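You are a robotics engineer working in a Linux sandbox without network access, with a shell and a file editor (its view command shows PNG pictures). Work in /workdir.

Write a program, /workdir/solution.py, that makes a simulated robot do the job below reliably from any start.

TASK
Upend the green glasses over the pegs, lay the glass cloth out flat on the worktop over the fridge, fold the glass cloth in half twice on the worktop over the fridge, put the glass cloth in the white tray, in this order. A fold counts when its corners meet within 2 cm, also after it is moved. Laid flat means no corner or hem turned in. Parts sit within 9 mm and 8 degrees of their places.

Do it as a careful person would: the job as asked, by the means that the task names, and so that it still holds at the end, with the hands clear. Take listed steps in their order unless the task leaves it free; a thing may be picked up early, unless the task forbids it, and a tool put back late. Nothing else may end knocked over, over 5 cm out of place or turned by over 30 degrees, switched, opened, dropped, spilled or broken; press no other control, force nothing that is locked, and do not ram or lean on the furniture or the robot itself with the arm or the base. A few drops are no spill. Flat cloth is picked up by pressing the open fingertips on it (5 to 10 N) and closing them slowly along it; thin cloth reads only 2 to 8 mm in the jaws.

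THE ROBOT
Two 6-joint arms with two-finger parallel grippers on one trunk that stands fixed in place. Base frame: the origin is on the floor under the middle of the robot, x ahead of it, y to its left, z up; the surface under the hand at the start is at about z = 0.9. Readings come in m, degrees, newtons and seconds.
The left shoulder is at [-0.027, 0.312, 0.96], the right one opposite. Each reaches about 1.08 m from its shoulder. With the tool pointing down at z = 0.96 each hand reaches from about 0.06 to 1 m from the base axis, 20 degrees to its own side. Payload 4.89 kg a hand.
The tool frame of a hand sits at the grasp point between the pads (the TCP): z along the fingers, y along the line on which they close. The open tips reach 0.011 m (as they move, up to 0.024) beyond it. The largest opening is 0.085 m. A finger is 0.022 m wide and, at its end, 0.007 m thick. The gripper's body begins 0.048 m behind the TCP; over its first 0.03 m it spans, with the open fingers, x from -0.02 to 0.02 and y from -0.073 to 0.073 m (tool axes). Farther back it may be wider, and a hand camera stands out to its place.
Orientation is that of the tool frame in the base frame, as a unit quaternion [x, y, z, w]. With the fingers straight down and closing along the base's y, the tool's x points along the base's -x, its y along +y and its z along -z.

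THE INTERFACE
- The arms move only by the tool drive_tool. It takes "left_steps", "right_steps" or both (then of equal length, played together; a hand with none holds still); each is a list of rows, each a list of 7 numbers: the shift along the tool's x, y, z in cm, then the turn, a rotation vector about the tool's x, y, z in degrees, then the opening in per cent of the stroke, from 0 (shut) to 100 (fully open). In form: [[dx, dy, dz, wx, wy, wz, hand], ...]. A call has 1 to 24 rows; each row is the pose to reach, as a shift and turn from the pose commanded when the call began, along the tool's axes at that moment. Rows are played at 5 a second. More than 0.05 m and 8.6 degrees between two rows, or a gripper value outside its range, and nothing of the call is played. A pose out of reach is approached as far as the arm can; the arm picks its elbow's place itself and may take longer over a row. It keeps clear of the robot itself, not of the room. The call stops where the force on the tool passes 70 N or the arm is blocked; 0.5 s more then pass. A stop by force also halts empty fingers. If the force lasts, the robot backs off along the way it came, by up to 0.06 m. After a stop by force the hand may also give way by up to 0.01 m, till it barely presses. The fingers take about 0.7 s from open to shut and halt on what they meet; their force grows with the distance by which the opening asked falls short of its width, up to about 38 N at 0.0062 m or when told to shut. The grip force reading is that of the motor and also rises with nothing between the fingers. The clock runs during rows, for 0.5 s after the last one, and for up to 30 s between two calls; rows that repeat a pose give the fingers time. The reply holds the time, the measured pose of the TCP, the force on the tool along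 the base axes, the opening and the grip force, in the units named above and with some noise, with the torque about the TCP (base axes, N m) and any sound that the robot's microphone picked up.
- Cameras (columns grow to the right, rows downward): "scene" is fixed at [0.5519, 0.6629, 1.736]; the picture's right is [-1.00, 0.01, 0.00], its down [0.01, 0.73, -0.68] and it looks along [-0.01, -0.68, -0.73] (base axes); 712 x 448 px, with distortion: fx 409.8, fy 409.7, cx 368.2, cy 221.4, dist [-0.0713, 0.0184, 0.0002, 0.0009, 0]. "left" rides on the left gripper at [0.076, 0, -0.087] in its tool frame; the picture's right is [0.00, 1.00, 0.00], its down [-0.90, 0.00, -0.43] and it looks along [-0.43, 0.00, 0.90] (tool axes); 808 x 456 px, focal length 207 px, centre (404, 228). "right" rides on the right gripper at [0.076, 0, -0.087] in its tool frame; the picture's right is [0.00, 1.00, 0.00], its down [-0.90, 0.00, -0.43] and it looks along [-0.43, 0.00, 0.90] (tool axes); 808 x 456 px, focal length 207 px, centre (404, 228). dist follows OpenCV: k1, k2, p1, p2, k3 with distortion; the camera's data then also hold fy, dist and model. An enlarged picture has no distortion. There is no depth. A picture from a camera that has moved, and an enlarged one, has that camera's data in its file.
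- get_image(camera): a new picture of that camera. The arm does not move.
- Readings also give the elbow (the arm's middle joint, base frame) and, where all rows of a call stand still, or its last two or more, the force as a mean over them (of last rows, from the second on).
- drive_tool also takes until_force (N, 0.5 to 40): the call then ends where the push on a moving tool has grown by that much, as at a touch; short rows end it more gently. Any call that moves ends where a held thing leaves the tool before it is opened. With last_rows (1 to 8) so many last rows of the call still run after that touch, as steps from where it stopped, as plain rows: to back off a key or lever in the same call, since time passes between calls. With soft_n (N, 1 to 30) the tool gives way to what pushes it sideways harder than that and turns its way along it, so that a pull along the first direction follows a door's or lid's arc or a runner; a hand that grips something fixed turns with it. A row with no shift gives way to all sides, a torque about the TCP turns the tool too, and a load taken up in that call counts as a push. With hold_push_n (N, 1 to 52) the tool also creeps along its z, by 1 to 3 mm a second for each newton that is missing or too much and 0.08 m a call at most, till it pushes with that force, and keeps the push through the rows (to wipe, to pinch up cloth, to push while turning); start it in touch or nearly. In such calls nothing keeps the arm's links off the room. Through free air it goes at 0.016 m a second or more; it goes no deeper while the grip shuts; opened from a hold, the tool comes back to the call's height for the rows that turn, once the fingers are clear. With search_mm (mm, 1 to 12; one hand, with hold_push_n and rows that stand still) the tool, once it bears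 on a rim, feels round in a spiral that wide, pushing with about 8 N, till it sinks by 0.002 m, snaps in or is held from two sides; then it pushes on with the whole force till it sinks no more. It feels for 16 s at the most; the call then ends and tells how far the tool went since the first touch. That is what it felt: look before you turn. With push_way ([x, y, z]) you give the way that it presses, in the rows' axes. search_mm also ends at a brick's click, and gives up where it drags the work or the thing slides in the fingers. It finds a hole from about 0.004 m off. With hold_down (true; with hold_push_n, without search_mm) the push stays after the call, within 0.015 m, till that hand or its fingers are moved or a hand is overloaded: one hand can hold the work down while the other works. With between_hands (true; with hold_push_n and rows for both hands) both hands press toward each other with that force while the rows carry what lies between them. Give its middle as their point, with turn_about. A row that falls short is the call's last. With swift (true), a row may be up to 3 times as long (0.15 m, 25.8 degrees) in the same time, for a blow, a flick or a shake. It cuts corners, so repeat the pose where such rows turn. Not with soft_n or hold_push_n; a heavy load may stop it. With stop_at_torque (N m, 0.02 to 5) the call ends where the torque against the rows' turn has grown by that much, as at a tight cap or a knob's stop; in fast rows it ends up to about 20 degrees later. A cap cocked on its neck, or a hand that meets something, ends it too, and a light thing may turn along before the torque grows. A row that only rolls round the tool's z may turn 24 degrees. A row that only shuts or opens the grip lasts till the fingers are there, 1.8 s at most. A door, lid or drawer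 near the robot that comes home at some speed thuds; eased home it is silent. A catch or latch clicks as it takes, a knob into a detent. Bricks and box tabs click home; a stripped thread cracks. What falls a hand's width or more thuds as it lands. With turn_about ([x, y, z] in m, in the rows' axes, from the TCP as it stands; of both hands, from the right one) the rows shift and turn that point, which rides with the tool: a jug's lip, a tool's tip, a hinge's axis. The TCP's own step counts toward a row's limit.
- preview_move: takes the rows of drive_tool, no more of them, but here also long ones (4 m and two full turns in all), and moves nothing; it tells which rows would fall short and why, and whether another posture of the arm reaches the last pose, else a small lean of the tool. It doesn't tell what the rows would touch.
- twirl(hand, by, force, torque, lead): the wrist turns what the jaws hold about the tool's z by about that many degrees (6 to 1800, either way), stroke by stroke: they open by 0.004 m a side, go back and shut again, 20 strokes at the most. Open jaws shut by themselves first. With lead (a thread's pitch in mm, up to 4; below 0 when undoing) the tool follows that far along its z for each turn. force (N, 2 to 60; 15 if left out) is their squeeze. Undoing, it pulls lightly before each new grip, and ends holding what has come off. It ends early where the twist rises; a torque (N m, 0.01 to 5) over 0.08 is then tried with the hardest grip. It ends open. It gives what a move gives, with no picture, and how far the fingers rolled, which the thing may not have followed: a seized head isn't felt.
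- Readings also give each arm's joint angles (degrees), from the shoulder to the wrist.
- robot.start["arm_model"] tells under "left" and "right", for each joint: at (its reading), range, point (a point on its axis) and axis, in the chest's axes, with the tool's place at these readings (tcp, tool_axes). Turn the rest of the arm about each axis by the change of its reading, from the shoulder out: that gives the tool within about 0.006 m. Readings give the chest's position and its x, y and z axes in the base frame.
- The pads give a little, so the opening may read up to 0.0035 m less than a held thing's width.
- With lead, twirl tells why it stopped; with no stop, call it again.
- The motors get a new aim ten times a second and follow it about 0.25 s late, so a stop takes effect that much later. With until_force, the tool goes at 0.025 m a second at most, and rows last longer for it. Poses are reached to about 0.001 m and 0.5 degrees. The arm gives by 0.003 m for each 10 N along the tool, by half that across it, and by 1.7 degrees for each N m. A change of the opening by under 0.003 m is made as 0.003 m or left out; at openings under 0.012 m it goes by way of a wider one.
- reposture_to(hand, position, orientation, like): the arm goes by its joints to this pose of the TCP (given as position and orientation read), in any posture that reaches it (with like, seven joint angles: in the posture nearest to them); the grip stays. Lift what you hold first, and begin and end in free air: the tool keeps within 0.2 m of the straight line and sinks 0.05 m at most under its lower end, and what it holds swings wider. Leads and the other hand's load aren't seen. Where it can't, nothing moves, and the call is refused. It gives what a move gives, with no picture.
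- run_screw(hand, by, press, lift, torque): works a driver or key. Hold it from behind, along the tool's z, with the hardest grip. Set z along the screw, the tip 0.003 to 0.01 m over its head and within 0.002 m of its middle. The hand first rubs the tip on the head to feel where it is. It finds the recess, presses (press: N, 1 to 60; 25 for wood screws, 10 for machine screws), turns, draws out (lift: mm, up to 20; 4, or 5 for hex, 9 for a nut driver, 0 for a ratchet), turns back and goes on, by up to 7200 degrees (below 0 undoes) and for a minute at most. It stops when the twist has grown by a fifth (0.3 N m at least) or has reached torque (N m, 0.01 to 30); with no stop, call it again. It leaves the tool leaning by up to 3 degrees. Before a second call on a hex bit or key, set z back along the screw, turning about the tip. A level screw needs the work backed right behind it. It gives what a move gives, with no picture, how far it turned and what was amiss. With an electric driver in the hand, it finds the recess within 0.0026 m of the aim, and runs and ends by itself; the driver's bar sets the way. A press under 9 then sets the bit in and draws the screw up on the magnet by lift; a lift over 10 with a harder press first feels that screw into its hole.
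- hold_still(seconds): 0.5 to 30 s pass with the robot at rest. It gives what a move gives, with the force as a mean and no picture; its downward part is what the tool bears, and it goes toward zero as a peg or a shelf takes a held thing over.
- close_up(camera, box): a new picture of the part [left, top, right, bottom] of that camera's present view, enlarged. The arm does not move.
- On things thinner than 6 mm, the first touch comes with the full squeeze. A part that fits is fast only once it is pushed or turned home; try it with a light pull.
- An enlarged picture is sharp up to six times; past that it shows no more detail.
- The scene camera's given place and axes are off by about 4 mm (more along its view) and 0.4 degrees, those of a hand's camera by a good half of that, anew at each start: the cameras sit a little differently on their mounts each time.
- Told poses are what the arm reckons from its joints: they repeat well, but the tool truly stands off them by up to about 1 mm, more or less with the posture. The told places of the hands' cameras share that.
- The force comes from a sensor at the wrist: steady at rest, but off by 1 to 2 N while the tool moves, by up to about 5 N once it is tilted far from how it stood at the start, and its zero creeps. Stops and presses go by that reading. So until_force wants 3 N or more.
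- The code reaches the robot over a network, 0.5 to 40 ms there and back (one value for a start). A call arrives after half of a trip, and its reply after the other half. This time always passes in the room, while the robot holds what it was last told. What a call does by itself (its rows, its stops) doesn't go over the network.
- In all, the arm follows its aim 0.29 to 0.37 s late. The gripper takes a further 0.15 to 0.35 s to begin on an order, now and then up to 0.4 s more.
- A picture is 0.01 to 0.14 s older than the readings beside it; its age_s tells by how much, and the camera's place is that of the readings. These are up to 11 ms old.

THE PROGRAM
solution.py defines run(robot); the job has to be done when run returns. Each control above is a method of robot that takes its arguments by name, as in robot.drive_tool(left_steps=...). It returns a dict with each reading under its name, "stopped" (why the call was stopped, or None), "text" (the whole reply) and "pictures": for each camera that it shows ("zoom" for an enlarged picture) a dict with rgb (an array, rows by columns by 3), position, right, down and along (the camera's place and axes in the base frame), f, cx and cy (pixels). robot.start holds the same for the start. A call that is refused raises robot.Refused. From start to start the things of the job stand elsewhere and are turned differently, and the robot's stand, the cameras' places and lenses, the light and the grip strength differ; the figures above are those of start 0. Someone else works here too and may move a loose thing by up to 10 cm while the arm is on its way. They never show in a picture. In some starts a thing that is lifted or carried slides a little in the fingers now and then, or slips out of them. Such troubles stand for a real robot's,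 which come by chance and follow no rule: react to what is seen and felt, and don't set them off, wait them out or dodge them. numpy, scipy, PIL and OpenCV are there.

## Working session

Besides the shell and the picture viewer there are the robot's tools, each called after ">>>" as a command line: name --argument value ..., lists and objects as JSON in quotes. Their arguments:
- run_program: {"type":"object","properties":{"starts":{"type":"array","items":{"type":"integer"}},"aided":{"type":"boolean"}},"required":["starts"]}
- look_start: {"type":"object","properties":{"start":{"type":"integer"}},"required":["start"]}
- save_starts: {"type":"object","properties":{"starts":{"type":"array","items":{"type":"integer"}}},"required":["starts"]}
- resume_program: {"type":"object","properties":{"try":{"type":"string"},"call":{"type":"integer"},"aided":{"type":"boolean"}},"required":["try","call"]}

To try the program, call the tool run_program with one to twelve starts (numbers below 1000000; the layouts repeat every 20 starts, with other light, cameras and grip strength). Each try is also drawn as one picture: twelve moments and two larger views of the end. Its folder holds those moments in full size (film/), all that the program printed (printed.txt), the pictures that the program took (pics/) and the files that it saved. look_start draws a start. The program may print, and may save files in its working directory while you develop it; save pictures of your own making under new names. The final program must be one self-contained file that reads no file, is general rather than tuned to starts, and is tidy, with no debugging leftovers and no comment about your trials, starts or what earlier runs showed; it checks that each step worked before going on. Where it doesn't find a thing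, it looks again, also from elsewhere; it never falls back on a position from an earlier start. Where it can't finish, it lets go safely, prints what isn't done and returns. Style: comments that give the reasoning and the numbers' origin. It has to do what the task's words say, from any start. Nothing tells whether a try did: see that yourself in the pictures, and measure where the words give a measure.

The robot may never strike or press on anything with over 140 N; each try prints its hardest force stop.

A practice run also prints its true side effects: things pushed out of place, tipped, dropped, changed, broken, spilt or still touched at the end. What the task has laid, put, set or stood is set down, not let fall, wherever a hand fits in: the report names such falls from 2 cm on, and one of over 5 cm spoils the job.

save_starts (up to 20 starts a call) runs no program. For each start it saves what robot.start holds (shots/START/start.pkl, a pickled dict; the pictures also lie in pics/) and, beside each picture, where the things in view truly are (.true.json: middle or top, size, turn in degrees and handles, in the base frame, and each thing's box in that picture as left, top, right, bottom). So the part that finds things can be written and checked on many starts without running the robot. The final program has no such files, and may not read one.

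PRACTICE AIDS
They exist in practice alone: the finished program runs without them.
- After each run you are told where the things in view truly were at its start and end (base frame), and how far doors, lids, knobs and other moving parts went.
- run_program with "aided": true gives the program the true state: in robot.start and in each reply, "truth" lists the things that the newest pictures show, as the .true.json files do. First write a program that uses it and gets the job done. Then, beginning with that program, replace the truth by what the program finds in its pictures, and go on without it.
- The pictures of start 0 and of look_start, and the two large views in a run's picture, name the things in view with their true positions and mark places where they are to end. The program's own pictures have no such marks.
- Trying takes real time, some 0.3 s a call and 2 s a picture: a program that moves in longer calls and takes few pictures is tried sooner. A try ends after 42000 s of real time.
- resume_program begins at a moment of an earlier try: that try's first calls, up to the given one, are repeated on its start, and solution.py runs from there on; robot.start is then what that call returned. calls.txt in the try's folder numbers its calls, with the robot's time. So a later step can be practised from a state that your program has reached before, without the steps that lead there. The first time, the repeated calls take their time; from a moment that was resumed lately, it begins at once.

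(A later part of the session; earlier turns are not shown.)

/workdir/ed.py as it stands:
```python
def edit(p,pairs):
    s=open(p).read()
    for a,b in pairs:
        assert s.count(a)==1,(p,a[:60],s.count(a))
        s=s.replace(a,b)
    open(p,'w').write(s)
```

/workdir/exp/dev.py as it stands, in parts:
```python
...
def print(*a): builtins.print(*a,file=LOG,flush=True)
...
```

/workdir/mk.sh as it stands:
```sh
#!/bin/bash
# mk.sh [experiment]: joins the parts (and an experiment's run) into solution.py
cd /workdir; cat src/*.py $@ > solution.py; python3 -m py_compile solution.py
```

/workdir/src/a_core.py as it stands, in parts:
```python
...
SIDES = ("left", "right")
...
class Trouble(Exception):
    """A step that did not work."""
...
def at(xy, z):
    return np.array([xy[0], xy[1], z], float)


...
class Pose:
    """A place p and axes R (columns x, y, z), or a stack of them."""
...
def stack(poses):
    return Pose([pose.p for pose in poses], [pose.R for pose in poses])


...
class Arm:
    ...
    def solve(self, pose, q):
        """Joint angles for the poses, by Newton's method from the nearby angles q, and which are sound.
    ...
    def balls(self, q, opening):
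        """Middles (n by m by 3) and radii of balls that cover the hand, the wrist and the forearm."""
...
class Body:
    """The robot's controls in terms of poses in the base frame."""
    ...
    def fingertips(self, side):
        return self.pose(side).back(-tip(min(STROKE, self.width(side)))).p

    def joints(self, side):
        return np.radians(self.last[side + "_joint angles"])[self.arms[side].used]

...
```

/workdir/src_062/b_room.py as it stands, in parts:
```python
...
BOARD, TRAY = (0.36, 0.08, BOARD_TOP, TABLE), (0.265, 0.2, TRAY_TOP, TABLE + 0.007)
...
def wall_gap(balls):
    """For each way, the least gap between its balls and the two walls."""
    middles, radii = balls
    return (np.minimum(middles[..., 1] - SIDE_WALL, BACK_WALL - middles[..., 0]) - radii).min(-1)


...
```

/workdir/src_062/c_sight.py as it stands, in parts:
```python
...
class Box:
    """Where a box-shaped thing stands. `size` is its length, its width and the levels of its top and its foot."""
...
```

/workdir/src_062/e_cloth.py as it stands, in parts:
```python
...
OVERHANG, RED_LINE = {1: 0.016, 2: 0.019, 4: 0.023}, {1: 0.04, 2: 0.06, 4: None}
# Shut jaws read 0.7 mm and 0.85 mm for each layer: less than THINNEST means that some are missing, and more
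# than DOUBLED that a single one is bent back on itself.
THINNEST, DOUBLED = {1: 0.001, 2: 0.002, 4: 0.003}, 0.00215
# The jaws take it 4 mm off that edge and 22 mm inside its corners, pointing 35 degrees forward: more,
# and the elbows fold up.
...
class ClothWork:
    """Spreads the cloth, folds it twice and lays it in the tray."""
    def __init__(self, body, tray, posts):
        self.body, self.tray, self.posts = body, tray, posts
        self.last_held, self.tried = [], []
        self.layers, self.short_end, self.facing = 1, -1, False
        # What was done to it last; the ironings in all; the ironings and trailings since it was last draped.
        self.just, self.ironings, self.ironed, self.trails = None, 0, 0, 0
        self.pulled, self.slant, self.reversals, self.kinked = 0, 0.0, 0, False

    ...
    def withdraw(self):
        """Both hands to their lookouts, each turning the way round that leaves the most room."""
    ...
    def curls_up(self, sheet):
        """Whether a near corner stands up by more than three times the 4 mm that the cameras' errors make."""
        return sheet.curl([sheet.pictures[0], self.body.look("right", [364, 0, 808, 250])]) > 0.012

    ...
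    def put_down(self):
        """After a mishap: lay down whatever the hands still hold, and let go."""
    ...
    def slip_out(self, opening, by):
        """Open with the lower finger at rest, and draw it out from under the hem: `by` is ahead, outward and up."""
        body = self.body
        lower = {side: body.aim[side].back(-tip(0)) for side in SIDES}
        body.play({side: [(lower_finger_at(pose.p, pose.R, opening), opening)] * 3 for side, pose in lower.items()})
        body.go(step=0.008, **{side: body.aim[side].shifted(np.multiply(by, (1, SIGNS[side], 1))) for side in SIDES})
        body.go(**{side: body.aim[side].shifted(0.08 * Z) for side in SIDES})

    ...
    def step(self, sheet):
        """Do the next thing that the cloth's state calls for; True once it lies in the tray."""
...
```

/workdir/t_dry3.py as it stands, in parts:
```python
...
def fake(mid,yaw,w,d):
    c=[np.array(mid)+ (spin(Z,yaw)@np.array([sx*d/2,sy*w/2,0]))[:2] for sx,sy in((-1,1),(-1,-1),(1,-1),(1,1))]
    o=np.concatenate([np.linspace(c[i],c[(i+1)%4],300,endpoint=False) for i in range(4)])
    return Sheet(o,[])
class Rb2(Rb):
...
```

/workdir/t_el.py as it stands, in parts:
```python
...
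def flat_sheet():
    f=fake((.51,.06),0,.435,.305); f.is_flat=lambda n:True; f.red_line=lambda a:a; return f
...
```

```bash
cd /workdir && sed -n 371,720p src/e_cloth.py; cat src/f_run.py; cat t_el.py
```

```text
            body.play(body.tracks({side: [body.aim[side].shifted(shift) for shift in shifts] for side in SIDES}))
            body.jaws(**{side: 0.03 for side in SIDES if side != holding[0]})
            self.lay_trail(holding[0])
        body.jaws(**{side: max(body.opening[side], 0.03) for side in SIDES})

    def draw_in(self, sheet):
        """Draw cloth that hangs over the front edge back onto the worktop, by its far end: pushed, it would ruck up."""
        place = np.maximum(sheet.far_hold(), (FRONT_EDGE + 0.055, SIDE_WALL))
        side = "left" if place[1] > 0 else "right"
        self.shove({side: (place, -90 * SIGNS[side])}, place, [(place + (0.06, 0), 0)])

    def iron(self, sheet):
        """Press by the far hem, push all the rest over the front edge and draw it back.

        Pleats and turned-in corners drop open as they hang. The hands press throughout: on its own, a
        cloth that overhangs by half slides off.
        """
        far = {"left": sheet.ends[3].p, "right": sheet.ends[2].p}
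        x, y = (0.67, HANGING[1]) if norm(far["left"] - far["right"]) > 0.35 else (0.78, 0.1)
        self.shove_hem(far, -0.08, [(FRONT_EDGE + 0.145, y)] * 2 + [(x, y)])
        self.just, self.ironings, self.ironed = "ironed", self.ironings + 1, self.ironed + 1

    def pull_square(self, sheet):
        """Draw the shorter diagonal out. The weave keeps a slant, and a slanted cloth's corners cannot all meet.

        The first 4 mm of a pull only make the cloth taut; then each millimetre of slant takes 0.65 mm.
        """
        self.slant = self.slant or sheet.slant()
        ends = (sheet.ends[0], sheet.ends[2]) if sheet.slant() > 0 else (sheet.ends[3], sheet.ends[1])
        pull = (0.004 + 0.65 * min(abs(sheet.slant()), 0.02)) / 2 * at(unit(ends[0].p - ends[1].p), 0)
        self.press({side: (end.p + 0.075 * end.inward, sheet.yaw - 90 * SIGNS[side]) for side, end in zip(SIDES, ends)})
        shares = np.minimum(np.arange(1, 10) / 6, 1)
        self.rub({side: [self.body.aim[side].shifted(sign * share * pull) for share in shares]
                  for side, sign in SIGNS.items()})
        self.lift_off(SIDES)

    def flatten(self, sheet):
        """One step toward a cloth that lies flat with a long hem in front."""
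        self.pulled, self.slant = 0, 0.0
        if sheet.middle[1] < -0.15 or sheet.outline[:, 1].min() < -0.33:
            self.slide(sheet)
        elif self.just == "draped" and sheet.share > 0.5 and min(sheet.sides) > 0.12:
            self.iron(sheet)
        elif sheet.overhangs:
            self.draw_in(sheet)
        elif sheet.share > 0.86 and self.ironed < 3:
            # Each ironing leaves out the far hem, so the cloth is turned by two quarters before the next.
            if sheet.width > sheet.depth and self.just != "ironed":
                self.iron(sheet)
            else:
                self.turn(sheet, -90, 0.1)
        elif (self.spread(self.neighbours(sheet))
              or (self.trails > 1 or sheet.share > 0.55) and self.spread(self.far_ends(sheet))):
            # A large flap under the cloth is only freed by hanging it afresh.
            self.just, self.ironed, self.trails = "draped", 0, 0
        else:
            self.draw_out(sheet)

    # Shoving

    def press(self, presses):
        """Let the open hands sink on the cloth till they bear on it; presses holds each one's place and yaw."""
        body = self.body
        if min(xy[0] for xy, _ in presses.values()) < FRONT_EDGE + 0.05:
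            raise Trouble("a finger would miss the worktop")
        body.opening.update(dict.fromkeys(presses, STROKE))
        body.go(**{side: [fingertips_at(at(xy, TABLE + up), down(yaw), STROKE) for up in (0.07, 0.014)]
                   for side, (xy, yaw) in presses.items()})
        for _ in range(3):
            self.work_jaws(presses, [STROKE] * 6, SHOVE_PUSH)
            if all(body.force(side)[2] > SHOVE_PUSH / 2 for side in presses):
                return
        raise Trouble("the fingers do not reach the cloth")

    def rub(self, ways):
        tracks = {side: [(pose, STROKE) for pose in way] for side, way in ways.items()}
        stopped = self.body.play(tracks, hold_push_n=SHOVE_PUSH)
        if stopped:
            raise Trouble(stopped)

    def lift_off(self, sides):
        dev(self.body, "shoved")  # dev
        self.body.go(**{side: self.body.aim[side].shifted(0.07 * Z) for side in sides})

    def shove(self, presses, pivot, way):
        """Press open fingertips on the cloth and slide it: its layers cling together better than to the wood.

        `way` lists where the cloth's point `pivot` goes, and its turn there.
        """
        def hands(place, turn):
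            R, levels = spin(Z, turn), {side: self.body.fingertips(side)[2] for side in presses}
            return {side: fingertips_at(at(place, levels[side]) + R @ at(xy - pivot, 0), R @ down(yaw), STROKE)
                    for side, (xy, yaw) in presses.items()}

        self.press(presses)
        steps = [np.r_[pivot, 0.0]]
        for place, turn in way:
            change = np.r_[place, turn] - steps[-1]
            count = math.ceil(max(norm(change[:2]) / 0.012, abs(change[2]) / (10 - 2.5 * len(presses)), 2))
            steps += list(steps[-1] + np.linspace(0, change, count + 1)[1:])
        for part in np.array_split(steps[1:] + steps[-1:], math.ceil(len(steps) / 24)):
            self.rub(by_side([hands(step[:2], step[2]) for step in part]))
        self.lift_off(presses)

    def shove_hem(self, ends, ahead, goals):
        """Press this far ahead of the hem between the two ends, and slide its middle to the goals, square."""
        middle, across = (ends["left"] + ends["right"]) / 2, ends["left"] - ends["right"]
        line, half = bearing(across), norm(across) / 2
        inside = middle + ahead * heading(line - 90)[:2]
        if half > 0.13:
            arm = (half - 0.06) * unit(across)
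            presses = {side: (inside + sign * arm, line + 90 + 90 * sign) for side, sign in SIGNS.items()}
        else:
            presses = {"left": (inside, line - 90)}
            self.body.go(right=ASIDE)
        self.shove(presses, middle, [(goal, wrapped(90 - line)) for goal in goals])

    def jut(self, ends, goal, leans, line):
        """Shove the near hem's middle to a goal over the worktop's edge; gives its ends and the cameras' x errors."""
        body, half = self.body, norm(ends["left"] - ends["right"]) / 2
        for _ in range(3):
            way = goal - (ends["left"] + ends["right"]) / 2
            self.shove_hem(ends, 0.09, [goal + SHOVE_LAG[self.layers] * unit(way)])
            over, arm = at((FRONT_EDGE + 0.005, goal[1]), TABLE + 0.08), (half - GRIP_INSIDE) * Y
            body.go(**{side: fingertips_at(over + sign * arm, down(-90 * sign, max(leans[side], 0)), STROKE)
                       for side, sign in SIGNS.items()})
            seen = {side: find_overhang(body.look(side, [204, 60, 604, 286]), goal + (0, sign * half), sign, line)
                    for side, sign in SIGNS.items()}
            if None in seen.values():
                raise Trouble("the hem does not lie over the worktop's edge")
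            ends, errors = [{side: seen[side][i] for side in SIDES} for i in (0, 1)]
            dev(body, f"edge {mm(errors.values())} {mm(ends['left'])} {mm(ends['right'])}")  # dev
            if all(-0.012 < x < 0.005 and abs(abs(y) - half) < 0.02 for x, y in (end - goal for end in ends.values())):
                break
        return ends, errors

    # Folding

    def scoop(self, ends, leans):
        """Take the jutting hem by its faces at both ends; None if the jaws have missed a layer."""
        body = self.body
        grips = {side: np.array([GRIP_X, ends[side][1] - sign * GRIP_INSIDE]) for side, sign in SIGNS.items()}
        hem = Hem(grips, {"left": -180, "right": 0}, leans)
        axes = {side: pose.R for side, pose in hem.poses(hem.middle, 0, tilt=SCOOP_TILT).items()}
        # A drooping corner would be tucked in from below, so a wide hem is lifted farther in and followed outward.
        inward = 0.045 if hem.half > 0.15 else 0.0

        def fingers(back, up, inside=0.0, opening=STROKE):
            return {side: lower_finger_at(at(grips[side] - (back, sign * inside), TABLE + up), axes[side], opening)
                    for side, sign in SIGNS.items()}

        # The lower fingers sink in front of the hem, go under it and lift it.
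        body.go(**by_side([fingers(0.035, 0.025, inward), fingers(0.035, -0.01, inward)]))
        body.go(step=0.012, **by_side([fingers(0.025, -0.031, inward), fingers(0.002, -0.031, inward)]))
        body.go(step=0.006, **by_side([fingers(0.001, 0, inward), fingers(0.001, 0), fingers(0, 0.004)]))
        openings = [*np.arange(STROKE - 0.008, 0.012, -0.008), 0, 0, 0]
        body.play({side: [(fingers(0, 0.004, 0, opening)[side], opening) for opening in openings] for side in SIDES})
        dev(body, "scooped")  # dev
        if min(map(body.width, SIDES)) > THINNEST[self.layers]:
            return hem
        self.slip_out(0.05, (-0.03, 0, 0))
        return None

    def take_hem(self, sheet, y, leans):
        """Shove the near hem over the worktop's edge at y, take it and draw it taut; also gives what `jut` gives."""
        ends, line = sheet.near_ends(), RED_LINE[self.layers] and sheet.red_line(RED_LINE[self.layers])
        print("   line", line)  # dev
        for more in (0, 0.004, 0.008):
            self.body.opening.update(left=STROKE, right=STROKE)
            ends, errors = self.jut(ends, np.array([FRONT_EDGE - OVERHANG[self.layers] - more, y]), leans, line)
            hem = self.scoop(ends, leans)
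            if hem:
                self.carry([hem.poses(hem.middle + (0.015, 0), 0.04, tilt=20)], 0.02)
                self.stretch(hem, hem.middle + (0.015, 0), 0.04, 2 * hem.half + 0.06, 20)
                return hem, ends, errors
        raise Trouble("the jaws do not get all the cloth's layers")

    def slip_out(self, opening, by):
        """Open with the lower finger at rest, and draw it out from under the hem: `by` is ahead, outward and up."""
        body = self.body
        lower = {side: body.aim[side].back(-tip(0)) for side in SIDES}
        body.play({side: [(lower_finger_at(pose.p, pose.R, opening), opening)] * 3 for side, pose in lower.items()})
        body.go(step=0.008, **{side: body.aim[side].shifted(np.multiply(by, (1, SIGNS[side], 1))) for side in SIDES})
        body.go(**{side: body.aim[side].shifted(0.08 * Z) for side in SIDES})

    def fold(self, sheet):
        """Bring the near hem over the top onto the far one."""
        body, layers, width, half = self.body, self.layers, sheet.width, sheet.depth / 2
        # A wide hem has to lie about the robot's middle, for the elbows' sake.
        leans = dict.fromkeys(SIDES, -8 if width > 0.35 else 0 if width > 0.2 else 12)
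        hem, ends, errors = self.take_hem(sheet, 0.085 - 0.16 * width, leans)
        if layers == 1 and self.reversals < 2 and max(map(body.width, SIDES)) > DOUBLED:
            self.ironed, self.kinked = 0, True
            self.slip_out(0.05, (-0.03, 0, 0))
            raise Trouble("a corner is doubled over in the jaws")
        # The hands go round the crease-to-be, each on a spoke as long as the upper half that is not in its
        # jaws. With the crease drawn back to x = 0.37, they end in reach.
        crease, line = np.array([0.37, hem.middle[1]]), 90.0
        spokes = {side: half + BEND[layers] - (GRIP_X - ends[side][0]) for side in SIDES}

        def over(ahead, up, tilt, short=0.0, height=0.0):
            forward = heading(line - 90)
            return {side: pose.shifted(spokes[side] * (ahead * forward + up * Z) - short * forward)
                    for side, pose in hem.poses(crease, height, line, tilt).items()}

        self.carry([over(-0.78, 0.49, 5)], 0.015)
        dev(body, "drawn")  # dev
        self.carry([over(-0.38, 0.735, 8), over(0.04, 1, 0)], 0.02)
        lying = {}
        for side, sign in SIGNS.items():
            guess = Corner(crease + (0.93 * half, sign * width / 2), -135 * sign)
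            lying[side] = (self.sharpened(guess, [body.look_at(side, guess.p)], 0.06)
                           or self.sharpened(guess, [body.look(side)], 0.1))
        if None in lying.values():
            raise Trouble("the far corners are not in sight")
        left, right = [lying[side].p - (errors[side], 0) for side in SIDES]
        line, across = bearing(left - right), unit(left - right)
        if layers == 1:
            # The weave keeps some 7 mm of slant. Chasing it in full would twist the lower half round; left as it
            # is, it makes the upper layer short at one end, which the second fold makes up for.
            aside = (left + right - 2 * crease) / 2 @ across
            self.short_end = 1 if self.slant + aside > 0 else -1
            aside = -0.4 * aside - 0.003 * self.short_end
        else:
            # The loose corners show where the side is; at the other side the first crease's roll blurs it.
            aside = self.short_end * (norm(left - right) / 2 - GRIP_INSIDE - hem.half + 0.002)
        print("   aside", round(1000 * aside), self.short_end)  # dev
        crease = (left + right) / 2 - half * heading(line - 90)[:2] + aside * across
        dev(body, "apex")  # dev
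        short = RUN_ON[layers]
        self.carry([over(0.32, 0.7, -15), over(1, 0, -35, short + 0.005, 0.04)], 0.02)
        # The first crease is a roll up to 15 mm high; a finger that brushes it drags the layers along.
        low, roll = over(1, 0, -45, short, 0.009 + 0.003 * layers), SIDES[self.short_end > 0]
        self.carry([{**low, roll: low[roll].shifted(0.012 * (layers - 1) * Z)}], 0.01)
        dev(body, "down")  # dev
        self.slip_out(0.024, (0.012, 0.038, 0.008))
        dev(body, "released")  # dev

    def turn(self, sheet, degrees, y):
        """Turn the cloth on the worktop, by a quarter or a half, so that it ends square and clear of the front edge."""
        half, axis = max(sheet.sides) / 2, sheet.yaw + (90 if sheet.width > sheet.depth else 0)
        self.just = "turned"
        if half > 0.14:
            # The left hand takes the end that is on the left before the turn, or will be after it.
            arm = (half - 0.065) * heading(axis if sheet.width > sheet.depth else axis + 180)[:2]
            presses = {side: (sheet.middle + sign * arm, axis - 180 * (degrees > 0)) for side, sign in SIGNS.items()}
        else:
            presses = {"left": (sheet.middle, axis - 90)}
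            self.body.go(right=ASIDE)
        self.shove(presses, sheet.middle, [((max(FRONT_EDGE + half + 0.025, 0.45), y), degrees - sheet.yaw)])

    # Into the tray

    def put_in_tray(self, sheet):
        """Carry the packet by the edge with its loose corners, and lay it in from the tray's far end.

        The wall is right beside the tray, so both hands lean away from it.
        """
        body, free = self.body, max(sheet.sides) - 0.019
        hem = self.take_hem(sheet, -0.06, {"left": 24, "right": 0})[0]

        def over(ahead, up, tilt):
            place = self.tray.middle + (ahead - free / 2 + 0.019, 0.008) @ self.tray.axes
            return hem.poses(place, up, 90 + self.tray.yaw, tilt)

        self.carry([hem.poses(hem.middle + (0.05, 0), 0.13, tilt=15),
                    hem.poses(hem.middle + (0.15, -0.03), free + 0.06, tilt=15)])
        dev(body, "hanging")  # dev
        hem.leans = {"left": 40, "right": -27}
        self.carry([hem.poses((0.52, -0.27), free + 0.06, tilt=25)])
        self.tray = find_tray([body.look("right")], self.tray)
        print("   tray", mm(self.tray.middle))  # dev
        self.carry([over(free + 0.012, free + 0.055, 35)])
        dev(body, "over")  # dev
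        self.carry([over(free + 0.012, free + 0.02, 35), over(0.68 * free, 0.7 * free, 35), over(0.06, 0.06, 25)], 0.02)
        dev(body, "sinking")  # dev
        # Drawn along low down for the last 2 cm, it ends where the hands do, wherever it touched down.
        self.carry([over(0.024, 0.022, 20), over(0.001, 0.016, 20)], 0.01)
        dev(body, "laid")  # dev
        self.slip_out(0.03, (-0.018, 0, 0.016))
        body.go(left=[body.aim["left"].shifted([0, 0.2, 0.1]), Pose([0.45, 0.15, 1.2], down())])
        body.go(right=Pose([0.5, -0.4, 1.15], down(60)))
        dev(body, "end")  # dev

    def lies_in_tray(self):
        self.body.go(right=OVER_TRAY)
        picture = self.body.look("right", [164, 20, 644, 291])
        self.tray = find_tray([picture], self.tray)
        return self.tray is not None and cloth_in(self.tray, picture)

    def step(self, sheet):
        """Do the next thing that the cloth's state calls for; True once it lies in the tray."""
        wide = sheet.width > sheet.depth
        if self.layers > 1 and sheet.overhangs:
            self.draw_in(sheet)
        elif self.layers > 1 and not sheet.is_folded(self.layers):
            say("fold spoilt", self.layers, mm(sheet.sides), round(sheet.area / 0.1408, 3))  # dev
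            self.layers, self.ironed, self.facing = 1, 0, False
            print("== flat")  # dev
        elif self.layers == 1 and not (wide and sheet.is_flat(self.ironings)):
            self.flatten(sheet)
        elif self.layers == 1 and not self.pulled and self.reversals < 2 and (self.kinked or self.curls_up(sheet)):
            # A kinked corner flops over when it is scooped up; under the fold it does no harm.
            say("   reversed")  # dev
            self.reversals, self.kinked, self.ironed = self.reversals + 1, False, 0
            self.turn(sheet, -90, 0.1)
        elif self.layers == 1 and self.pulled < 2 and abs(sheet.slant()) > 0.005:
            self.pulled += 1
            self.pull_square(sheet)
        elif self.layers == 2 and wide:
            # The end where the upper layer is short comes to the front: inside the bend that layer gains 9 mm.
            self.turn(sheet, 90 * self.short_end, 0.06 + 0.02 * (self.short_end > 0))
        elif self.layers < 4:
            print("== fold%d" % self.layers)  # dev
            self.fold(sheet)
            self.layers *= 2
        elif wide or not self.facing:
            print("== tray")  # dev
            # The loose corners lie at the far side after the fold.
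            self.turn(sheet, 90 if wide else 180, -0.03)
            self.facing = True
        else:
            self.put_in_tray(sheet)
            return self.lies_in_tray()
        return False

    def finish(self):
        """Look and act in turns till the cloth lies in the tray; an undisturbed job takes about twelve of them."""
        for _ in range(TURNS):
            try:
                sheet = self.survey()
                if sheet is None:
                    break
                if self.step(sheet):
                    return
            except Trouble as trouble:
                print("Going on with the cloth, though %s." % trouble)
                say("   mishap", str(trouble)[:50], round(self.body.last["time"]))  # dev
                self.just = None
                self.put_down()
        else:
            raise Trouble("the cloth does not come right")
        if self.layers < 4 or not self.lies_in_tray():
            raise Trouble("the cloth or the tray is not in sight")


STEPS = ("upending the glasses", "laying the cloth flat and folding it", "the second fold",
         "putting the cloth in the tray")


def run(robot):
    body = Body(robot)
    glasses, cloth = GlassWork(body), None
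    try:
        glasses.upend_all()
        cloth = ClothWork(body, find_tray([Picture(robot.start["pictures"]["right"])]), glasses.upended())
        cloth.finish()
        print("Done: the glasses are on the pegs and the folded cloth is in the tray.")
    except Trouble as trouble:
        # A glass has been put back where its step failed; cloth may still be in the fingers.
        if cloth is not None:
            with contextlib.suppress(Trouble):
                cloth.put_down()
                cloth.withdraw()
        done = 0 if cloth is None else cloth.layers.bit_length()
        print("Stopped, as %s. Not done: %s." % (trouble, "; ".join(STEPS[done:])))
# dry run: the right elbow's way, call by call
from t_dry3 import *
ns['say']=print; ns['print']=lambda *a:None
ns['find_overhang']=lambda p,c,s,l:(c,0.0); ns['find_tray']=lambda p,k=None:k
import inspect
class Rb3(Rb2):
    loud=-.44
    def drive_tool(s,**k):
        rows=k.get('right_steps'); worst=None
        if rows:
            A=s.B.aim['right']; q=s.B.joints('right')[None]
            for r in map(np.array,rows):
                P=A@Pose(r[:3]/100,Rotation.from_rotvec(np.radians(r[3:6])).as_matrix()); q,ok=s.B.arms['right'].solve(stack([P]),q)
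                e=s.B.arms['right'].forward(q)[1][0,2]; g=wall_gap(s.B.arms['right'].balls(q,.085))[0]
                if worst is None or e[1]<worst[0][1]: worst=(e,g,P,np.degrees(q[0]))
            if worst[0][1]<s.loud: print('   ',[f.function for f in inspect.stack()[2:6] if f.function not in('<module>',)],'elbow',worst[0].round(3),'gap',round(worst[1],3),'tcp',worst[2].p.round(3),worst[3].round())
        return Rb2.drive_tool(s,**k)
def mk(w=.002):
    R=Rb3(); B=R.B=Body(R); W=ClothWork(B,None,[]); W.withdraw(); B.look=lambda *a:None; W.sharpened=lambda c,p,r:c; W.stretch=lambda *a:None; R.least=1
    W.curls_up=lambda s:False; W.lies_in_tray=lambda:True; B.look_at=lambda *a:None; B.width=lambda s:max(w if W.layers==1 else .004,B.last[s+'_width']); W.tray=Box(TRAY,.47,-.485,0); R.hold_still=lambda seconds:{}; return R,B,W
def flat_sheet():
    f=fake((.51,.06),0,.435,.305); f.is_flat=lambda n:True; f.red_line=lambda a:a; return f
if __name__=='__main__':
    print('doubled'); R,B,W=mk(.0025)
    try: W.step(flat_sheet())
    except Trouble as e: print(e); W.put_down(); W.withdraw()
    print('plain'); R,B,W=mk()
    for S in (fake((.5,.06),4,.43,.25),flat_sheet(),fake((.45,.02),0,.435,.155),fake((.54,.06),0,.155,.435),fake((.47,.06),0,.155,.218),fake((.45,-.03),0,.155,.218)):
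        S.red_line=lambda a:a; W.just='draped'; W.withdraw(); print(W.layers,W.step(S))
```

```bash
cd /workdir && cat exp/dev.py; cat exp/e41.py; ls exp | tail -12; grep -l resumed exp/*.py; cat m.sh; sed -n 245,280p runs/062_start146/calls.txt | tr '\n' ';'; echo; sed -n 245,280p runs/062_start147/calls.txt | tr '\n' ';'; cat runs/062_start146/printed.txt | cut -c1-200
```

```text
import pickle
VARIANT={}
np.set_printoptions(precision=3, suppress=True, linewidth=200)
def mm(p): return '('+','.join(f'{v*1000:.0f}' for v in p)+')'
def things(r):
    T=r.get('truth',[]); return T['things'] if isinstance(T,dict) else T
def dev(b,n='',crops=()):
    for s in crops: b.look(s,[264,160,544,318])
    if 'truth' in b.last: b.note(b.robot.get_image(camera='scene'))
    t=[t for t in things(b.last) if t['name']=='glass cloth']
    print(f"{b.last['time']:.0f} {n}",*[f"{s[0].upper()}{mm(b.fingertips(s)-TABLE*Z)}w{b.width(s)*1000:.1f}" for s in SIDES],*(['T',t[0]['lies_open'],*[mm(np.array(c)-TABLE*Z) for c in t[0]['own_corners']],gaps(t[0]['own_corners'])] if t else []))
def gaps(C):
    C=np.array(C); d=lambda i,j: round(1000*norm(C[i]-C[j]))
    return f"G {d(0,3)} {d(1,2)} all {max(d(i,j) for i in range(4) for j in range(i))}" if max(d(0,3),d(1,2))<100 else f"D {d(0,2)} {d(1,3)}"
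def peek(b,S,which=range(4)):
    for e in [S.ends[i] for i in which]:
        s='left' if e.p[1]>.04 else 'right'; u,v=S.pictures[SIDES.index(s)].pixels(at(e.p+.025*e.inward,TABLE))*500/808+SURVEY_BOXES[s][:2]
        u,v=np.clip(u,70,738),np.clip(v,40,416); b.look(s,[u-68,v-38,u+68,v+38])
def dev_sheet(b,S):
    print('   S',round(S.area/.44/.32,3),mm(S.sides),*[f"{mm(c.p)}{c.heading:.0f}{'L' if c.long_first else 'S'}{c.free*1000:.0f}" for c in S.corners]); dev(b,'survey')
def resumed(robot):
    if 'arm_model' not in robot.start:
        s=pickle.load(open('/workdir/shots/0/start.pkl','rb'))
        robot.start={**s,**robot.hold_still(seconds=0.5)}
    b=Body(robot); b.note(robot.get_image(camera='scene')); return b
class FakeTray:
    middle=np.array([.454,-.483]); yaw=-1
    def covers(s,xy,m): return (np.abs(xy[...,0]-.454)<.1325+m)&(np.abs(xy[...,1]+.483)<.1+m)
POSTS0=[(.817,-.118,1.056),(.838,-.186,1.056),(.862,-.252,1.056)]
import json,builtins
LOG=open('log.txt','w'); _tr=open('truth.jsonl','w')
def print(*a): builtins.print(*a,file=LOG,flush=True)
def say(*a): builtins.print(*a,flush=True); print(*a)
def dev_glass(b,n):
    T=things(b.last); _tr.write(json.dumps(dict(n=n,t=b.last['time'],things=[t for t in T if 'juice' in t['name'] or 'peg' in t['name'] or t['name']=='white tray'],L=[b.pose('left').p.tolist(),b.pose('left').R.tolist(),b.width('left')],R=[b.pose('right').p.tolist(),b.pose('right').R.tolist(),b.width('right')]))+'\n'); _tr.flush()
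    s='left' if n=='rolled' else 'right'; P=b.pose(s)
    G=sorted([t for t in T if 'juice' in t['name']],key=lambda t:norm(np.array(t['centre'])-P.p))
    print(f"{b.last['time']:.0f} {n} w {b.width('left')*1000:.0f} {b.width('right')*1000:.0f}",*([mm(P.R.T@(np.array(G[0]['centre'])-P.p)),'tilt',G[0]['tilt']] if G and n!='survey' else []))

import os,re
def start_number(robot):
    m=re.search(r'start(\d+)',os.getcwd()+' '+os.path.realpath('log.txt'))
    if m: return int(m.group(1))
    b=[t for t in things(robot.start) if t['name']=='peg board'][0]['centre']
    B=[[t for c in ('scene','right') for t in json.load(open(f'/workdir/shots/{s}/pics/000_{c}.true.json'))['things'] if t['name']=='peg board'][0]['centre'] for s in range(20)]
    return int(np.linalg.norm(np.array(B)-b,axis=1).argmin())
import traceback
whole=run
def run(robot):
    n=start_number(robot); VARIANT.update(turns=30)
    old=ClothWork.finish
    def finish(self):
        print('== flat')
        try: old(self)
        except Exception as e:
            say('TROUBLE',repr(e)[:100],round(self.body.last['time'])); print(traceback.format_exc()[-900:]); print(self.body.last['text'][:300]); dev(self.body,'trouble'); raise
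    ClothWork.finish=finish
    whole(robot)
e5.py
e6.py
e7.py
e8.py
e9.py
g.py
pre.py
pre2.py
pre3.py
pre4.py
pre5.py
pre6.py
exp/dev.py
exp/e21.py
exp/e22.py
exp/e29.py
exp/e31.py
exp/e32.py
exp/e33.py
exp/e34.py
exp/e37.py
exp/e38.py
exp/e42.py
exp/e43.py
exp/pre.py
#!/bin/bash
cd /workdir; ./mk.sh exp/dev.py "$@"
245 498.7 s drive_tool;246 502.8 s drive_tool;247 502.9 s close_up;248 502.9 s close_up;249 507.2 s drive_tool;250 509.1 s drive_tool;251 511.6 s drive_tool;252 512.9 s drive_tool;253 514.4 s drive_tool;254 514.5 s close_up;255 514.5 s close_up;256 516.6 s drive_tool;257 518.4 s drive_tool;258 522.3 s drive_tool;259 525.4 s drive_tool;260 527.4 s drive_tool;261 529.1 s drive_tool;262 531.3 s drive_tool;263 532.4 s hold_still;264 533.7 s drive_tool;265 534.7 s drive_tool;266 535.7 s hold_still;267 537.6 s drive_tool;268 539.5 s drive_tool;269 540.5 s hold_still;270 542.4 s drive_tool;271 544.6 s drive_tool;272 545.6 s hold_still;273 547.6 s drive_tool;274 549.6 s drive_tool;275 550.6 s hold_still;276 552.4 s drive_tool;277 556.9 s drive_tool;278 557.0 s close_up;279 557.0 s close_up;280 561.1 s drive_tool;
245 480.1 s drive_tool;246 484.2 s drive_tool;247 484.2 s close_up;248 484.2 s close_up;249 488.3 s drive_tool;250 490.1 s drive_tool;251 492.5 s drive_tool;252 493.5 s drive_tool;253 494.5 s drive_tool;254 495.9 s drive_tool;255 495.9 s close_up;256 495.9 s close_up;257 497.9 s drive_tool;258 499.5 s drive_tool;259 503.3 s drive_tool;260 506.3 s drive_tool;261 508.1 s drive_tool;262 509.7 s drive_tool;263 510.7 s drive_tool;264 511.7 s hold_still;265 513.8 s drive_tool;266 515.5 s drive_tool;267 516.5 s hold_still;268 519.1 s drive_tool;269 521.0 s drive_tool;270 522.0 s hold_still;271 523.8 s drive_tool;272 526.0 s drive_tool;273 527.0 s hold_still;274 528.8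 s drive_tool;275 529.8 s drive_tool;276 530.8 s hold_still;277 532.6 s drive_tool;278 536.6 s drive_tool;279 536.6 s close_up;280 536.6 s close_up;Going on with the cloth, though stopped in row 3 (right hand): the arm was blocked; the commanded pose is now the measured one.
Going on with the cloth, though stopped in row 2 (right hand): the arm was blocked (forearm on something outside); the commanded pose is now the measured one.
Going on with the cloth, though stopped in row 3 (right hand): the arm was blocked; the commanded pose is now the measured one.
Going on with the cloth, though stopped in row 3 (right hand): the arm was blocked; the commanded pose is now the measured one.
Going on with the cloth, though stopped in row 4 (right hand): the arm was blocked (forearm on something outside); the commanded pose is now the measured one.
Going on with the cloth, though stopped in row 3 (right hand): the arm was blocked (forearm on something outside); the commanded pose is now the measured one.
Going on with the cloth, though stopped in row 2 (right hand): the arm was blocked; the commanded pose is now the measured one.
Going on with the cloth, though stopped in row 3 (right hand): the arm was blocked (forearm on something outside); the commanded pose is now the measured one.
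Going on with the cloth, though stopped in row 3 (right hand): the arm was blocked (forearm on something outside); the commanded pose is now the measured one.
Going on with the cloth, though stopped in row 3 (right hand): the arm was blocked; the commanded pose is now the measured one.
Going on with the cloth, though stopped in row 4 (right hand): the arm was blocked; the commanded pose is now the measured one.
Done: the glasses are on the pegs and the folded cloth is in the tray.
```

```bash
cd /workdir && cat t_dry3.py | head -50; cat t_dry2.py 2>/dev/null | head -40; cat src/b_room.py; cat exp/e43.py
```

```text
from t_dry2 import *
def fake(mid,yaw,w,d):
    c=[np.array(mid)+ (spin(Z,yaw)@np.array([sx*d/2,sy*w/2,0]))[:2] for sx,sy in((-1,1),(-1,-1),(1,-1),(1,1))]
    o=np.concatenate([np.linspace(c[i],c[(i+1)%4],300,endpoint=False) for i in range(4)])
    return Sheet(o,[])
class Rb2(Rb):
    least=1
    def drive_tool(s,**k):
        out=Rb.drive_tool(s,**k)
        J={side:np.radians(out.get(side+'_joint angles',s.B.last[side+'_joint angles']))[s.B.arms[side].used][None] for side in SIDES}
        (l,lr),(r,rr)=[s.B.arms[side].balls(J[side],.085) for side in SIDES]
        g=(np.linalg.norm(l[0][:,None]-r[0][None],axis=-1)-lr[:,None]-rr[None]).min(); s.least=min(s.least,g)
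        return out
def fresh():
    R=Rb2(); B=R.B=Body(R); W=ClothWork(B,None,[]); W.withdraw(); B.look=lambda *a:None; W.sharpened=lambda c,p,r:c; W.stretch=lambda *a:None; R.least=1
    return R,B,W
if __name__=='__main__':
  for name,f in [('iron',lambda W:W.iron(fake((.46,.07),8,.44,.29))),('turn1',lambda W:W.turn(fake((.51,.06),0,.44,.32),-90,.1)),('turn2',lambda W:W.turn(fake((.53,.1),3,.32,.44),-90,.1)),('turn3',lambda W:W.turn(fake((.53,.1),-30,.32,.44),-90,.1)),('turn4',lambda W:W.turn(fake((.53,.1),30,.32,.44),-90,.1))]:
    R,B,W=fresh(); print(name); f(W); W.withdraw(); print('  least',round(R.least,3))
  for s in (32,35):
    n,a,b=surveys(42,s)[1]; S=sheet(a,b,s%20); R,B,W=fresh()
    print(s,W.spread(W.neighbours(S),PLEAT)); W.withdraw(); print(R.least)
# offline: run the cloth motions on a fake robot that follows every row
from t_v import *
st=pickle.load(open('shots/0/start.pkl','rb'))
ns['mm']=lambda p:np.round(np.array(list(p))*1000); ns['dev']=lambda *a,**k:None; ns['dev_sheet']=lambda *a:None
class Rb:
    start=st; Refused=KeyError
    def __init__(s): s.B=None
    def preview_move(s,**k): return {'text':'every row is in reach'}
    def drive_tool(s,**k):
        out={'stopped':None}
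        for side in SIDES:
            rows=k.get(side+'_steps')
            if not rows: continue
            assert len(rows)<=24; prev=np.zeros(7); A=s.B.aim[side]; q=s.B.joints(side)[None]
            for r in map(np.array,rows):
                d=norm(r[:3]-prev[:3]); t=np.degrees((Rotation.from_rotvec(np.radians(prev[3:6])).inv()*Rotation.from_rotvec(np.radians(r[3:6]))).magnitude())
                if d>5 or t>8.6: print('   ROW',side,round(d,1),round(t,1))
                prev=r; P=A@Pose(r[:3]/100,Rotation.from_rotvec(np.radians(r[3:6])).as_matrix()); q,ok=s.B.arms[side].solve(stack([P]),q)
            if not ok[0]: print('   unsound',side,P.p.round(2),np.degrees(q).round())
            J=np.array(s.B.last[side+'_joint angles']); J[s.B.arms[side].used]=np.degrees(q[0])
            out.update({side+'_position':P.p,side+'_orientation':Rotation.from_matrix(P.R).as_quat(),side+'_width':max(.002,r[6]/100*STROKE),side+'_joint angles':J,side+'_contact_force':[0,0,9]})
        return out
if __name__=='__main__':
  for s in (32,35):
    n,a,b=surveys(42,s)[1]; S=sheet(a,b,s%20); R=Rb(); B=R.B=Body(R); W=ClothWork(B,None,[]); W.withdraw(); B.look=lambda *a:None; W.sharpened=lambda c,p,r:c
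    W.stretch=lambda *a:None
    print(s,W.spread(W.neighbours(S),PLEAT)); W.withdraw()
# The fixed kitchen, measured in the hand cameras' pictures.
TABLE = 0.9
FRONT_EDGE, BACK_WALL, SIDE_WALL = 0.298, 1.08, -0.60

# The things' sizes, measured the same way.
GLASS_RADIUS, RIM_RADIUS, GLASS_HEIGHT = 0.024, 0.0232, 0.14
BOARD_TOP, PEG_TOP, TRAY_TOP = TABLE + 0.016, TABLE + 0.095, TABLE + 0.03
BOARD, TRAY = (0.36, 0.08, BOARD_TOP, TABLE), (0.265, 0.2, TRAY_TOP, TABLE + 0.007)
PEG_STEPS = 0.07 * np.arange(-2, 3)

# 17 mm below a glass's end the pads lie on it in full and the links above them still clear it.
GRIP_DEPTH = 0.017
# At this height a held glass clears the glasses on the pegs by 2 cm.
CARRY = BOARD_TOP + 2 * GLASS_HEIGHT - GRIP_DEPTH + 0.02
HUB = np.array([0.55, -0.15, CARRY])
TAKE_OPENING, LEAVE_OPENING = 0.074, 0.06


def wall_gap(balls):
    """For each way, the least gap between its balls and the two walls."""
    middles, radii = balls
    return (np.minimum(middles[..., 1] - SIDE_WALL, BACK_WALL - middles[..., 0]) - radii).min(-1)


def post_gap(balls, xy, top, radius=GLASS_RADIUS):
    """For each way, the least gap between its balls and an upright cylinder on the worktop."""
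    middles, radii = balls
    aside = np.maximum(np.linalg.norm(middles[..., :2] - xy[:2], axis=-1) - radius, 0)
    return (np.hypot(aside, np.maximum(middles[..., 2] - top, 0)) - radii).min(-1)


LEANS = 0, 15, 25, 35, 43, 50


class Approaches:
    """All the ways in which the right hand can come down on the top end of an upright glass."""

    def __init__(self, arm, hub_joints, xy, top, opening, leans):
        self.angles = np.array([(yaw, lean) for lean in leans for yaw in range(-150, 151, 10)], float)
        hubs = stack([Pose(HUB, down(0, lean)) for _, lean in self.angles])
        over = stack([Pose(at(xy, CARRY), down(*angles)) for angles in self.angles])
        on = over.shifted((top - GRIP_DEPTH - CARRY) * Z)
        sound, q, swept = arm.trace([hubs, over, on], hub_joints, opening, steps=3)
        self.balls = arm.balls(q, opening)
        self.room = np.where(sound, wall_gap(swept), -1.0)
        self.gaps = {}

    def best(self, posts):
        """(merit, gap, yaw, lean) of the best way among the posts (x, y, top)."""
        for post in posts:
            if post not in self.gaps:
                self.gaps[post] = post_gap(self.balls, np.array(post), post[2])
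        gap = np.min([self.room] + [self.gaps[post] for post in posts], axis=0)
        # A gap of 3 cm is ample; among ample ways the least twisted one wins.
        merit = -np.exp(-np.clip(gap, -0.1, 0.03) / 0.008) - np.abs(self.angles) @ [2e-4, 4e-4]
        i = int(np.argmax(merit))
        return merit[i], gap[i], *self.angles[i]


def plan_order(takes, puts, standing, pegs, others):
    """Which glass to take next and which peg to put it on, so that all later steps keep room too.

    takes and puts hold the Approaches for the posts in standing and pegs; others are there throughout.
    """
    @functools.cache
    def search(glasses, free):
        if not glasses or not free:
            return 0.0, None
        filled = [pegs[j] for j in range(len(pegs)) if j not in free] + others
        options = []
        for i in glasses:
            posts = [standing[k] for k in glasses - {i}] + filled
            take = takes[i].best(posts)[0]
            options += [(take + puts[j].best(posts)[0] + search(glasses - {i}, free - {j})[0], (i, j)) for j in free]
        return max(options)

    return search(frozenset(range(len(standing))), frozenset(range(len(pegs))))[1]


def run(robot):
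    VARIANT.update(turns=VT)
    b=resumed(robot); T=things(b.last); t=[t for t in T if t['name']=='white tray'][0]
    posts=[(*t['centre'][:2],1.056) for t in T if 'juice' in t['name']]
    W=ClothWork(b,Box(TRAY,*t['centre'][:2],t['yaw']),posts); print('== flat')
    try: W.finish(); say('done')
    except Exception as e:
        say('TROUBLE',repr(e)[:100],round(b.last['time'])); print(traceback.format_exc()[-900:]); print(b.last['text'][:300])
VT=30
```

```bash
cd /workdir && python - <<'E'
from ed import edit
edit('src/e_cloth.py',[
('''# Shut jaws read 0.7 mm and 0.85 mm for each layer: less than THINNEST means that some are missing, and more
# than DOUBLED that a single one is bent back on itself.
THINNEST, DOUBLED = {1: 0.001, 2: 0.002, 4: 0.003}, 0.00215
''','''# Shut jaws read 0.7 mm and 0.85 mm for each layer: less than this means that some are missing.
THINNEST = {1: 0.001, 2: 0.002, 4: 0.003}
'''),
('self.pulled, self.slant, self.reversals, self.kinked = 0, 0.0, 0, False','self.pulled, self.slant, self.reversals = 0, 0.0, 0'),
('''        if layers == 1 and self.reversals < 2 and max(map(body.width, SIDES)) > DOUBLED:
            self.ironed, self.kinked = 0, True
            self.slip_out(0.05, (-0.03, 0, 0))
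            raise Trouble("a corner is doubled over in the jaws")
''',''),
('self.reversals < 2 and (self.kinked or self.curls_up(sheet)):','self.reversals < 2 and self.curls_up(sheet):'),
('self.reversals, self.kinked, self.ironed = self.reversals + 1, False, 0','self.reversals, self.ironed = self.reversals + 1, 0'),
])
E
cat > t_fz.py <<'E'
# dry run: a mishap after every call; least wall gap on the way out
from t_el import *
import builtins,t_dry2,t_dry3,t_el
t_dry2.print=lambda *a:BAD.append(a)
BAD=[]
class Rb4(Rb2):
    n=0; fail=None; wall=1; where=None
    def drive_tool(s,**k):
        import inspect
        J={}
        for side in SIDES:
            rows=k.get(side+'_steps') or [[0]*7]; A=s.B.aim[side]; q=s.B.joints(side)[None]; J[side]=[]
            for r in map(np.array,rows):
                P=A@Pose(r[:3]/100,Rotation.from_rotvec(np.radians(r[3:6])).as_matrix()); q,ok=s.B.arms[side].solve(stack([P]),q); J[side].append(q[0])
        g=wall_gap(s.B.arms['right'].balls(np.array(J['right']),.085)).min()
        names=[f.function for f in inspect.stack()[2:6] if f.function!='<module>']
        if g<s.wall: s.wall,s.where=g,names
        out=Rb2.drive_tool(s,**k); s.n+=1
        if s.n==s.fail: s.at=names; s.wall=1; s.least=1; out['stopped']='x'
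        return out
def mk4():
    R=Rb4(); B=R.B=Body(R); W=ClothWork(B,None,[]); W.withdraw(); B.look=lambda *a:None; W.sharpened=lambda c,p,r:c; W.stretch=lambda *a:None; R.least=1
    W.curls_up=lambda s:False; W.lies_in_tray=lambda:True; B.look_at=lambda *a:None; R.lost=()
    B.width=lambda s:0 if s in R.lost and B.opening[s]==0 else max(.004,B.last[s+'_width']); W.tray=Box(TRAY,.47,-.485,0); R.hold_still=lambda seconds:{}; R.n=0; return R,B,W
def cases():
    f=lambda *a:setattr(S:=fake(*a),'red_line',lambda a:a) or S
    return {'iron':(1,f((.5,.06),4,.43,.25)),'fold1':(1,flat_sheet()),'turn':(2,f((.45,.02),0,.435,.155)),'fold2':(2,f((.54,.06),0,.155,.435)),'turn4':(4,f((.47,.06),0,.155,.218)),'tray':(4,f((.45,-.03),0,.155,.218))}
def one(a):
    name,k,lost=a; layers,S=cases()[name]; R,B,W=mk4(); W.layers=layers; W.just='draped'; W.facing=name=='tray'; R.fail=k; BAD.clear()
    try: W.step(S)
    except Trouble as e: pass
    else:
        if k is not None: return None
        W.withdraw(); return (name,R.n,round(R.wall,3),R.where,round(R.least,3))
    R.lost=lost; BAD.clear(); p=B.fingertips('right').round(2)
    W.put_down(); R.lost=SIDES; W.withdraw()
    return (name,k,lost,R.at[:2],p,round(R.wall,3),R.where[:2],round(R.least,3),BAD[:1])
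if __name__=='__main__':
    from multiprocessing import Pool
    with Pool(4) as P:
        base=P.map(one,[(n,None,()) for n in cases()])
        for b in base: print(b)
        for r in P.map(one,[(b[0],k,l) for b in base for k in range(1,b[1]) for l in ((),('left',),('right',),SIDES)]):
            if r and (r[5]<float(sys.argv[1]) or r[7]<-.01 or r[8]): print(*r)
E
nproc; time python t_fz.py 0.012 2>&1 | cut -c1-220 | head -90
```

```text
2
('iron', 6, np.float64(0.044), ['go', 'withdraw', 'mk4', 'one'], np.float64(0.186))
('fold1', 18, np.float64(0.012), ['go', 'carry', 'fold', 'step'], np.float64(0.139))
('turn', 5, np.float64(0.044), ['go', 'withdraw', 'mk4', 'one'], np.float64(0.111))
('fold2', 19, np.float64(0.026), ['go', 'carry', 'fold', 'step'], np.float64(0.034))
('turn4', 7, np.float64(0.044), ['go', 'withdraw', 'mk4', 'one'], np.float64(0.153))
('tray', 22, np.float64(0.028), ['go', 'scoop', 'take_hem', 'put_in_tray'], np.float64(0.023))
fold1 6 () ['go', 'scoop'] [ 0.29 -0.14  0.91] -0.009 ['go', 'withdraw'] 0.139 []
fold1 6 ('left',) ['go', 'scoop'] [ 0.29 -0.14  0.91] -0.009 ['go', 'withdraw'] 0.139 []
fold1 6 ('right',) ['go', 'scoop'] [ 0.29 -0.14  0.91] -0.009 ['go', 'withdraw'] 0.139 []
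fold1 6 ('left', 'right') ['go', 'scoop'] [ 0.29 -0.14  0.91] -0.009 ['go', 'withdraw'] 0.139 []
fold1 8 () ['go', 'scoop'] [ 0.33 -0.18  0.93] -0.006 ['go', 'withdraw'] 0.229 []
fold1 8 ('left',) ['go', 'scoop'] [ 0.33 -0.18  0.93] -0.006 ['go', 'withdraw'] 0.229 []
fold1 8 ('right',) ['go', 'scoop'] [ 0.33 -0.18  0.93] -0.006 ['go', 'withdraw'] 0.229 []
fold1 8 ('left', 'right') ['go', 'scoop'] [ 0.33 -0.18  0.93] -0.006 ['go', 'withdraw'] 0.229 []
fold1 10 () ['go', 'carry'] [ 0.31 -0.18  0.94] -0.005 ['put_down', 'one'] 0.225 []
fold1 10 ('left',) ['go', 'carry'] [ 0.31 -0.18  0.94] -0.005 ['put_down', 'one'] 0.225 []
fold1 10 ('right',) ['go', 'carry'] [ 0.31 -0.18  0.94] -0.005 ['put_down', 'one'] 0.225 []
fold1 10 ('left', 'right') ['go', 'carry'] [ 0.31 -0.18  0.94] 0.002 ['go', 'withdraw'] 0.225 []
fold1 11 () ['go', 'carry'] [ 0.26 -0.18  0.97] 0.003 ['put_down', 'one'] 0.225 []
fold1 11 ('left',) ['go', 'carry'] [ 0.26 -0.18  0.97] 0.003 ['put_down', 'one'] 0.225 []
fold1 11 ('right',) ['go', 'carry'] [ 0.26 -0.18  0.97] 0.003 ['put_down', 'one'] 0.225 []
fold1 11 ('left', 'right') ['go', 'carry'] [ 0.26 -0.18  0.97] 0.006 ['go', 'withdraw'] 0.225 []
fold2 12 () ['go', 'carry'] [0.2  0.   1.01] 0.009 ['put_down', 'one'] 0.039 []
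fold2 12 ('left',) ['go', 'carry'] [0.2  0.   1.01] 0.009 ['put_down', 'one'] 0.039 []
fold2 12 ('right',) ['go', 'carry'] [0.2  0.   1.01] 0.009 ['put_down', 'one'] 0.039 []
tray 7 () ['go', 'scoop'] [ 0.29 -0.12  0.91] -0.013 ['go', 'withdraw'] 0.035 []
tray 7 ('left',) ['go', 'scoop'] [ 0.29 -0.12  0.91] -0.013 ['go', 'withdraw'] 0.035 []
tray 7 ('right',) ['go', 'scoop'] [ 0.29 -0.12  0.91] -0.013 ['go', 'withdraw'] 0.035 []
tray 7 ('left', 'right') ['go', 'scoop'] [ 0.29 -0.12  0.91] -0.013 ['go', 'withdraw'] 0.035 []
tray 8 () ['go', 'scoop'] [ 0.33 -0.12  0.89] 0.009 ['go', 'withdraw'] 0.035 []
tray 8 ('left',) ['go', 'scoop'] [ 0.33 -0.12  0.89] 0.009 ['go', 'withdraw'] 0.035 []
tray 8 ('right',) ['go', 'scoop'] [ 0.33 -0.12  0.89] 0.009 ['go', 'withdraw'] 0.035 []
tray 8 ('left', 'right') ['go', 'scoop'] [ 0.33 -0.12  0.89] 0.009 ['go', 'withdraw'] 0.035 []
tray 9 () ['go', 'scoop'] [ 0.33 -0.12  0.93] 0.01 ['go', 'withdraw'] 0.035 []
tray 9 ('left',) ['go', 'scoop'] [ 0.33 -0.12  0.93] 0.01 ['go', 'withdraw'] 0.035 []
tray 9 ('right',) ['go', 'scoop'] [ 0.33 -0.12  0.93] 0.01 ['go', 'withdraw'] 0.035 []
tray 9 ('left', 'right') ['go', 'scoop'] [ 0.33 -0.12  0.93] 0.01 ['go', 'withdraw'] 0.035 []
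tray 11 () ['go', 'carry'] [ 0.31 -0.12  0.94] 0.0 ['put_down', 'one'] 0.04 []
tray 11 ('left',) ['go', 'carry'] [ 0.31 -0.12  0.94] 0.0 ['put_down', 'one'] 0.04 []
tray 11 ('right',) ['go', 'carry'] [ 0.31 -0.12  0.94] 0.0 ['put_down', 'one'] 0.04 []
tray 11 ('left', 'right') ['go', 'carry'] [ 0.31 -0.12  0.94] 0.011 ['go', 'withdraw'] 0.04 []
real	0m59.706s
user	1m54.306s
sys	0m0.339s
```

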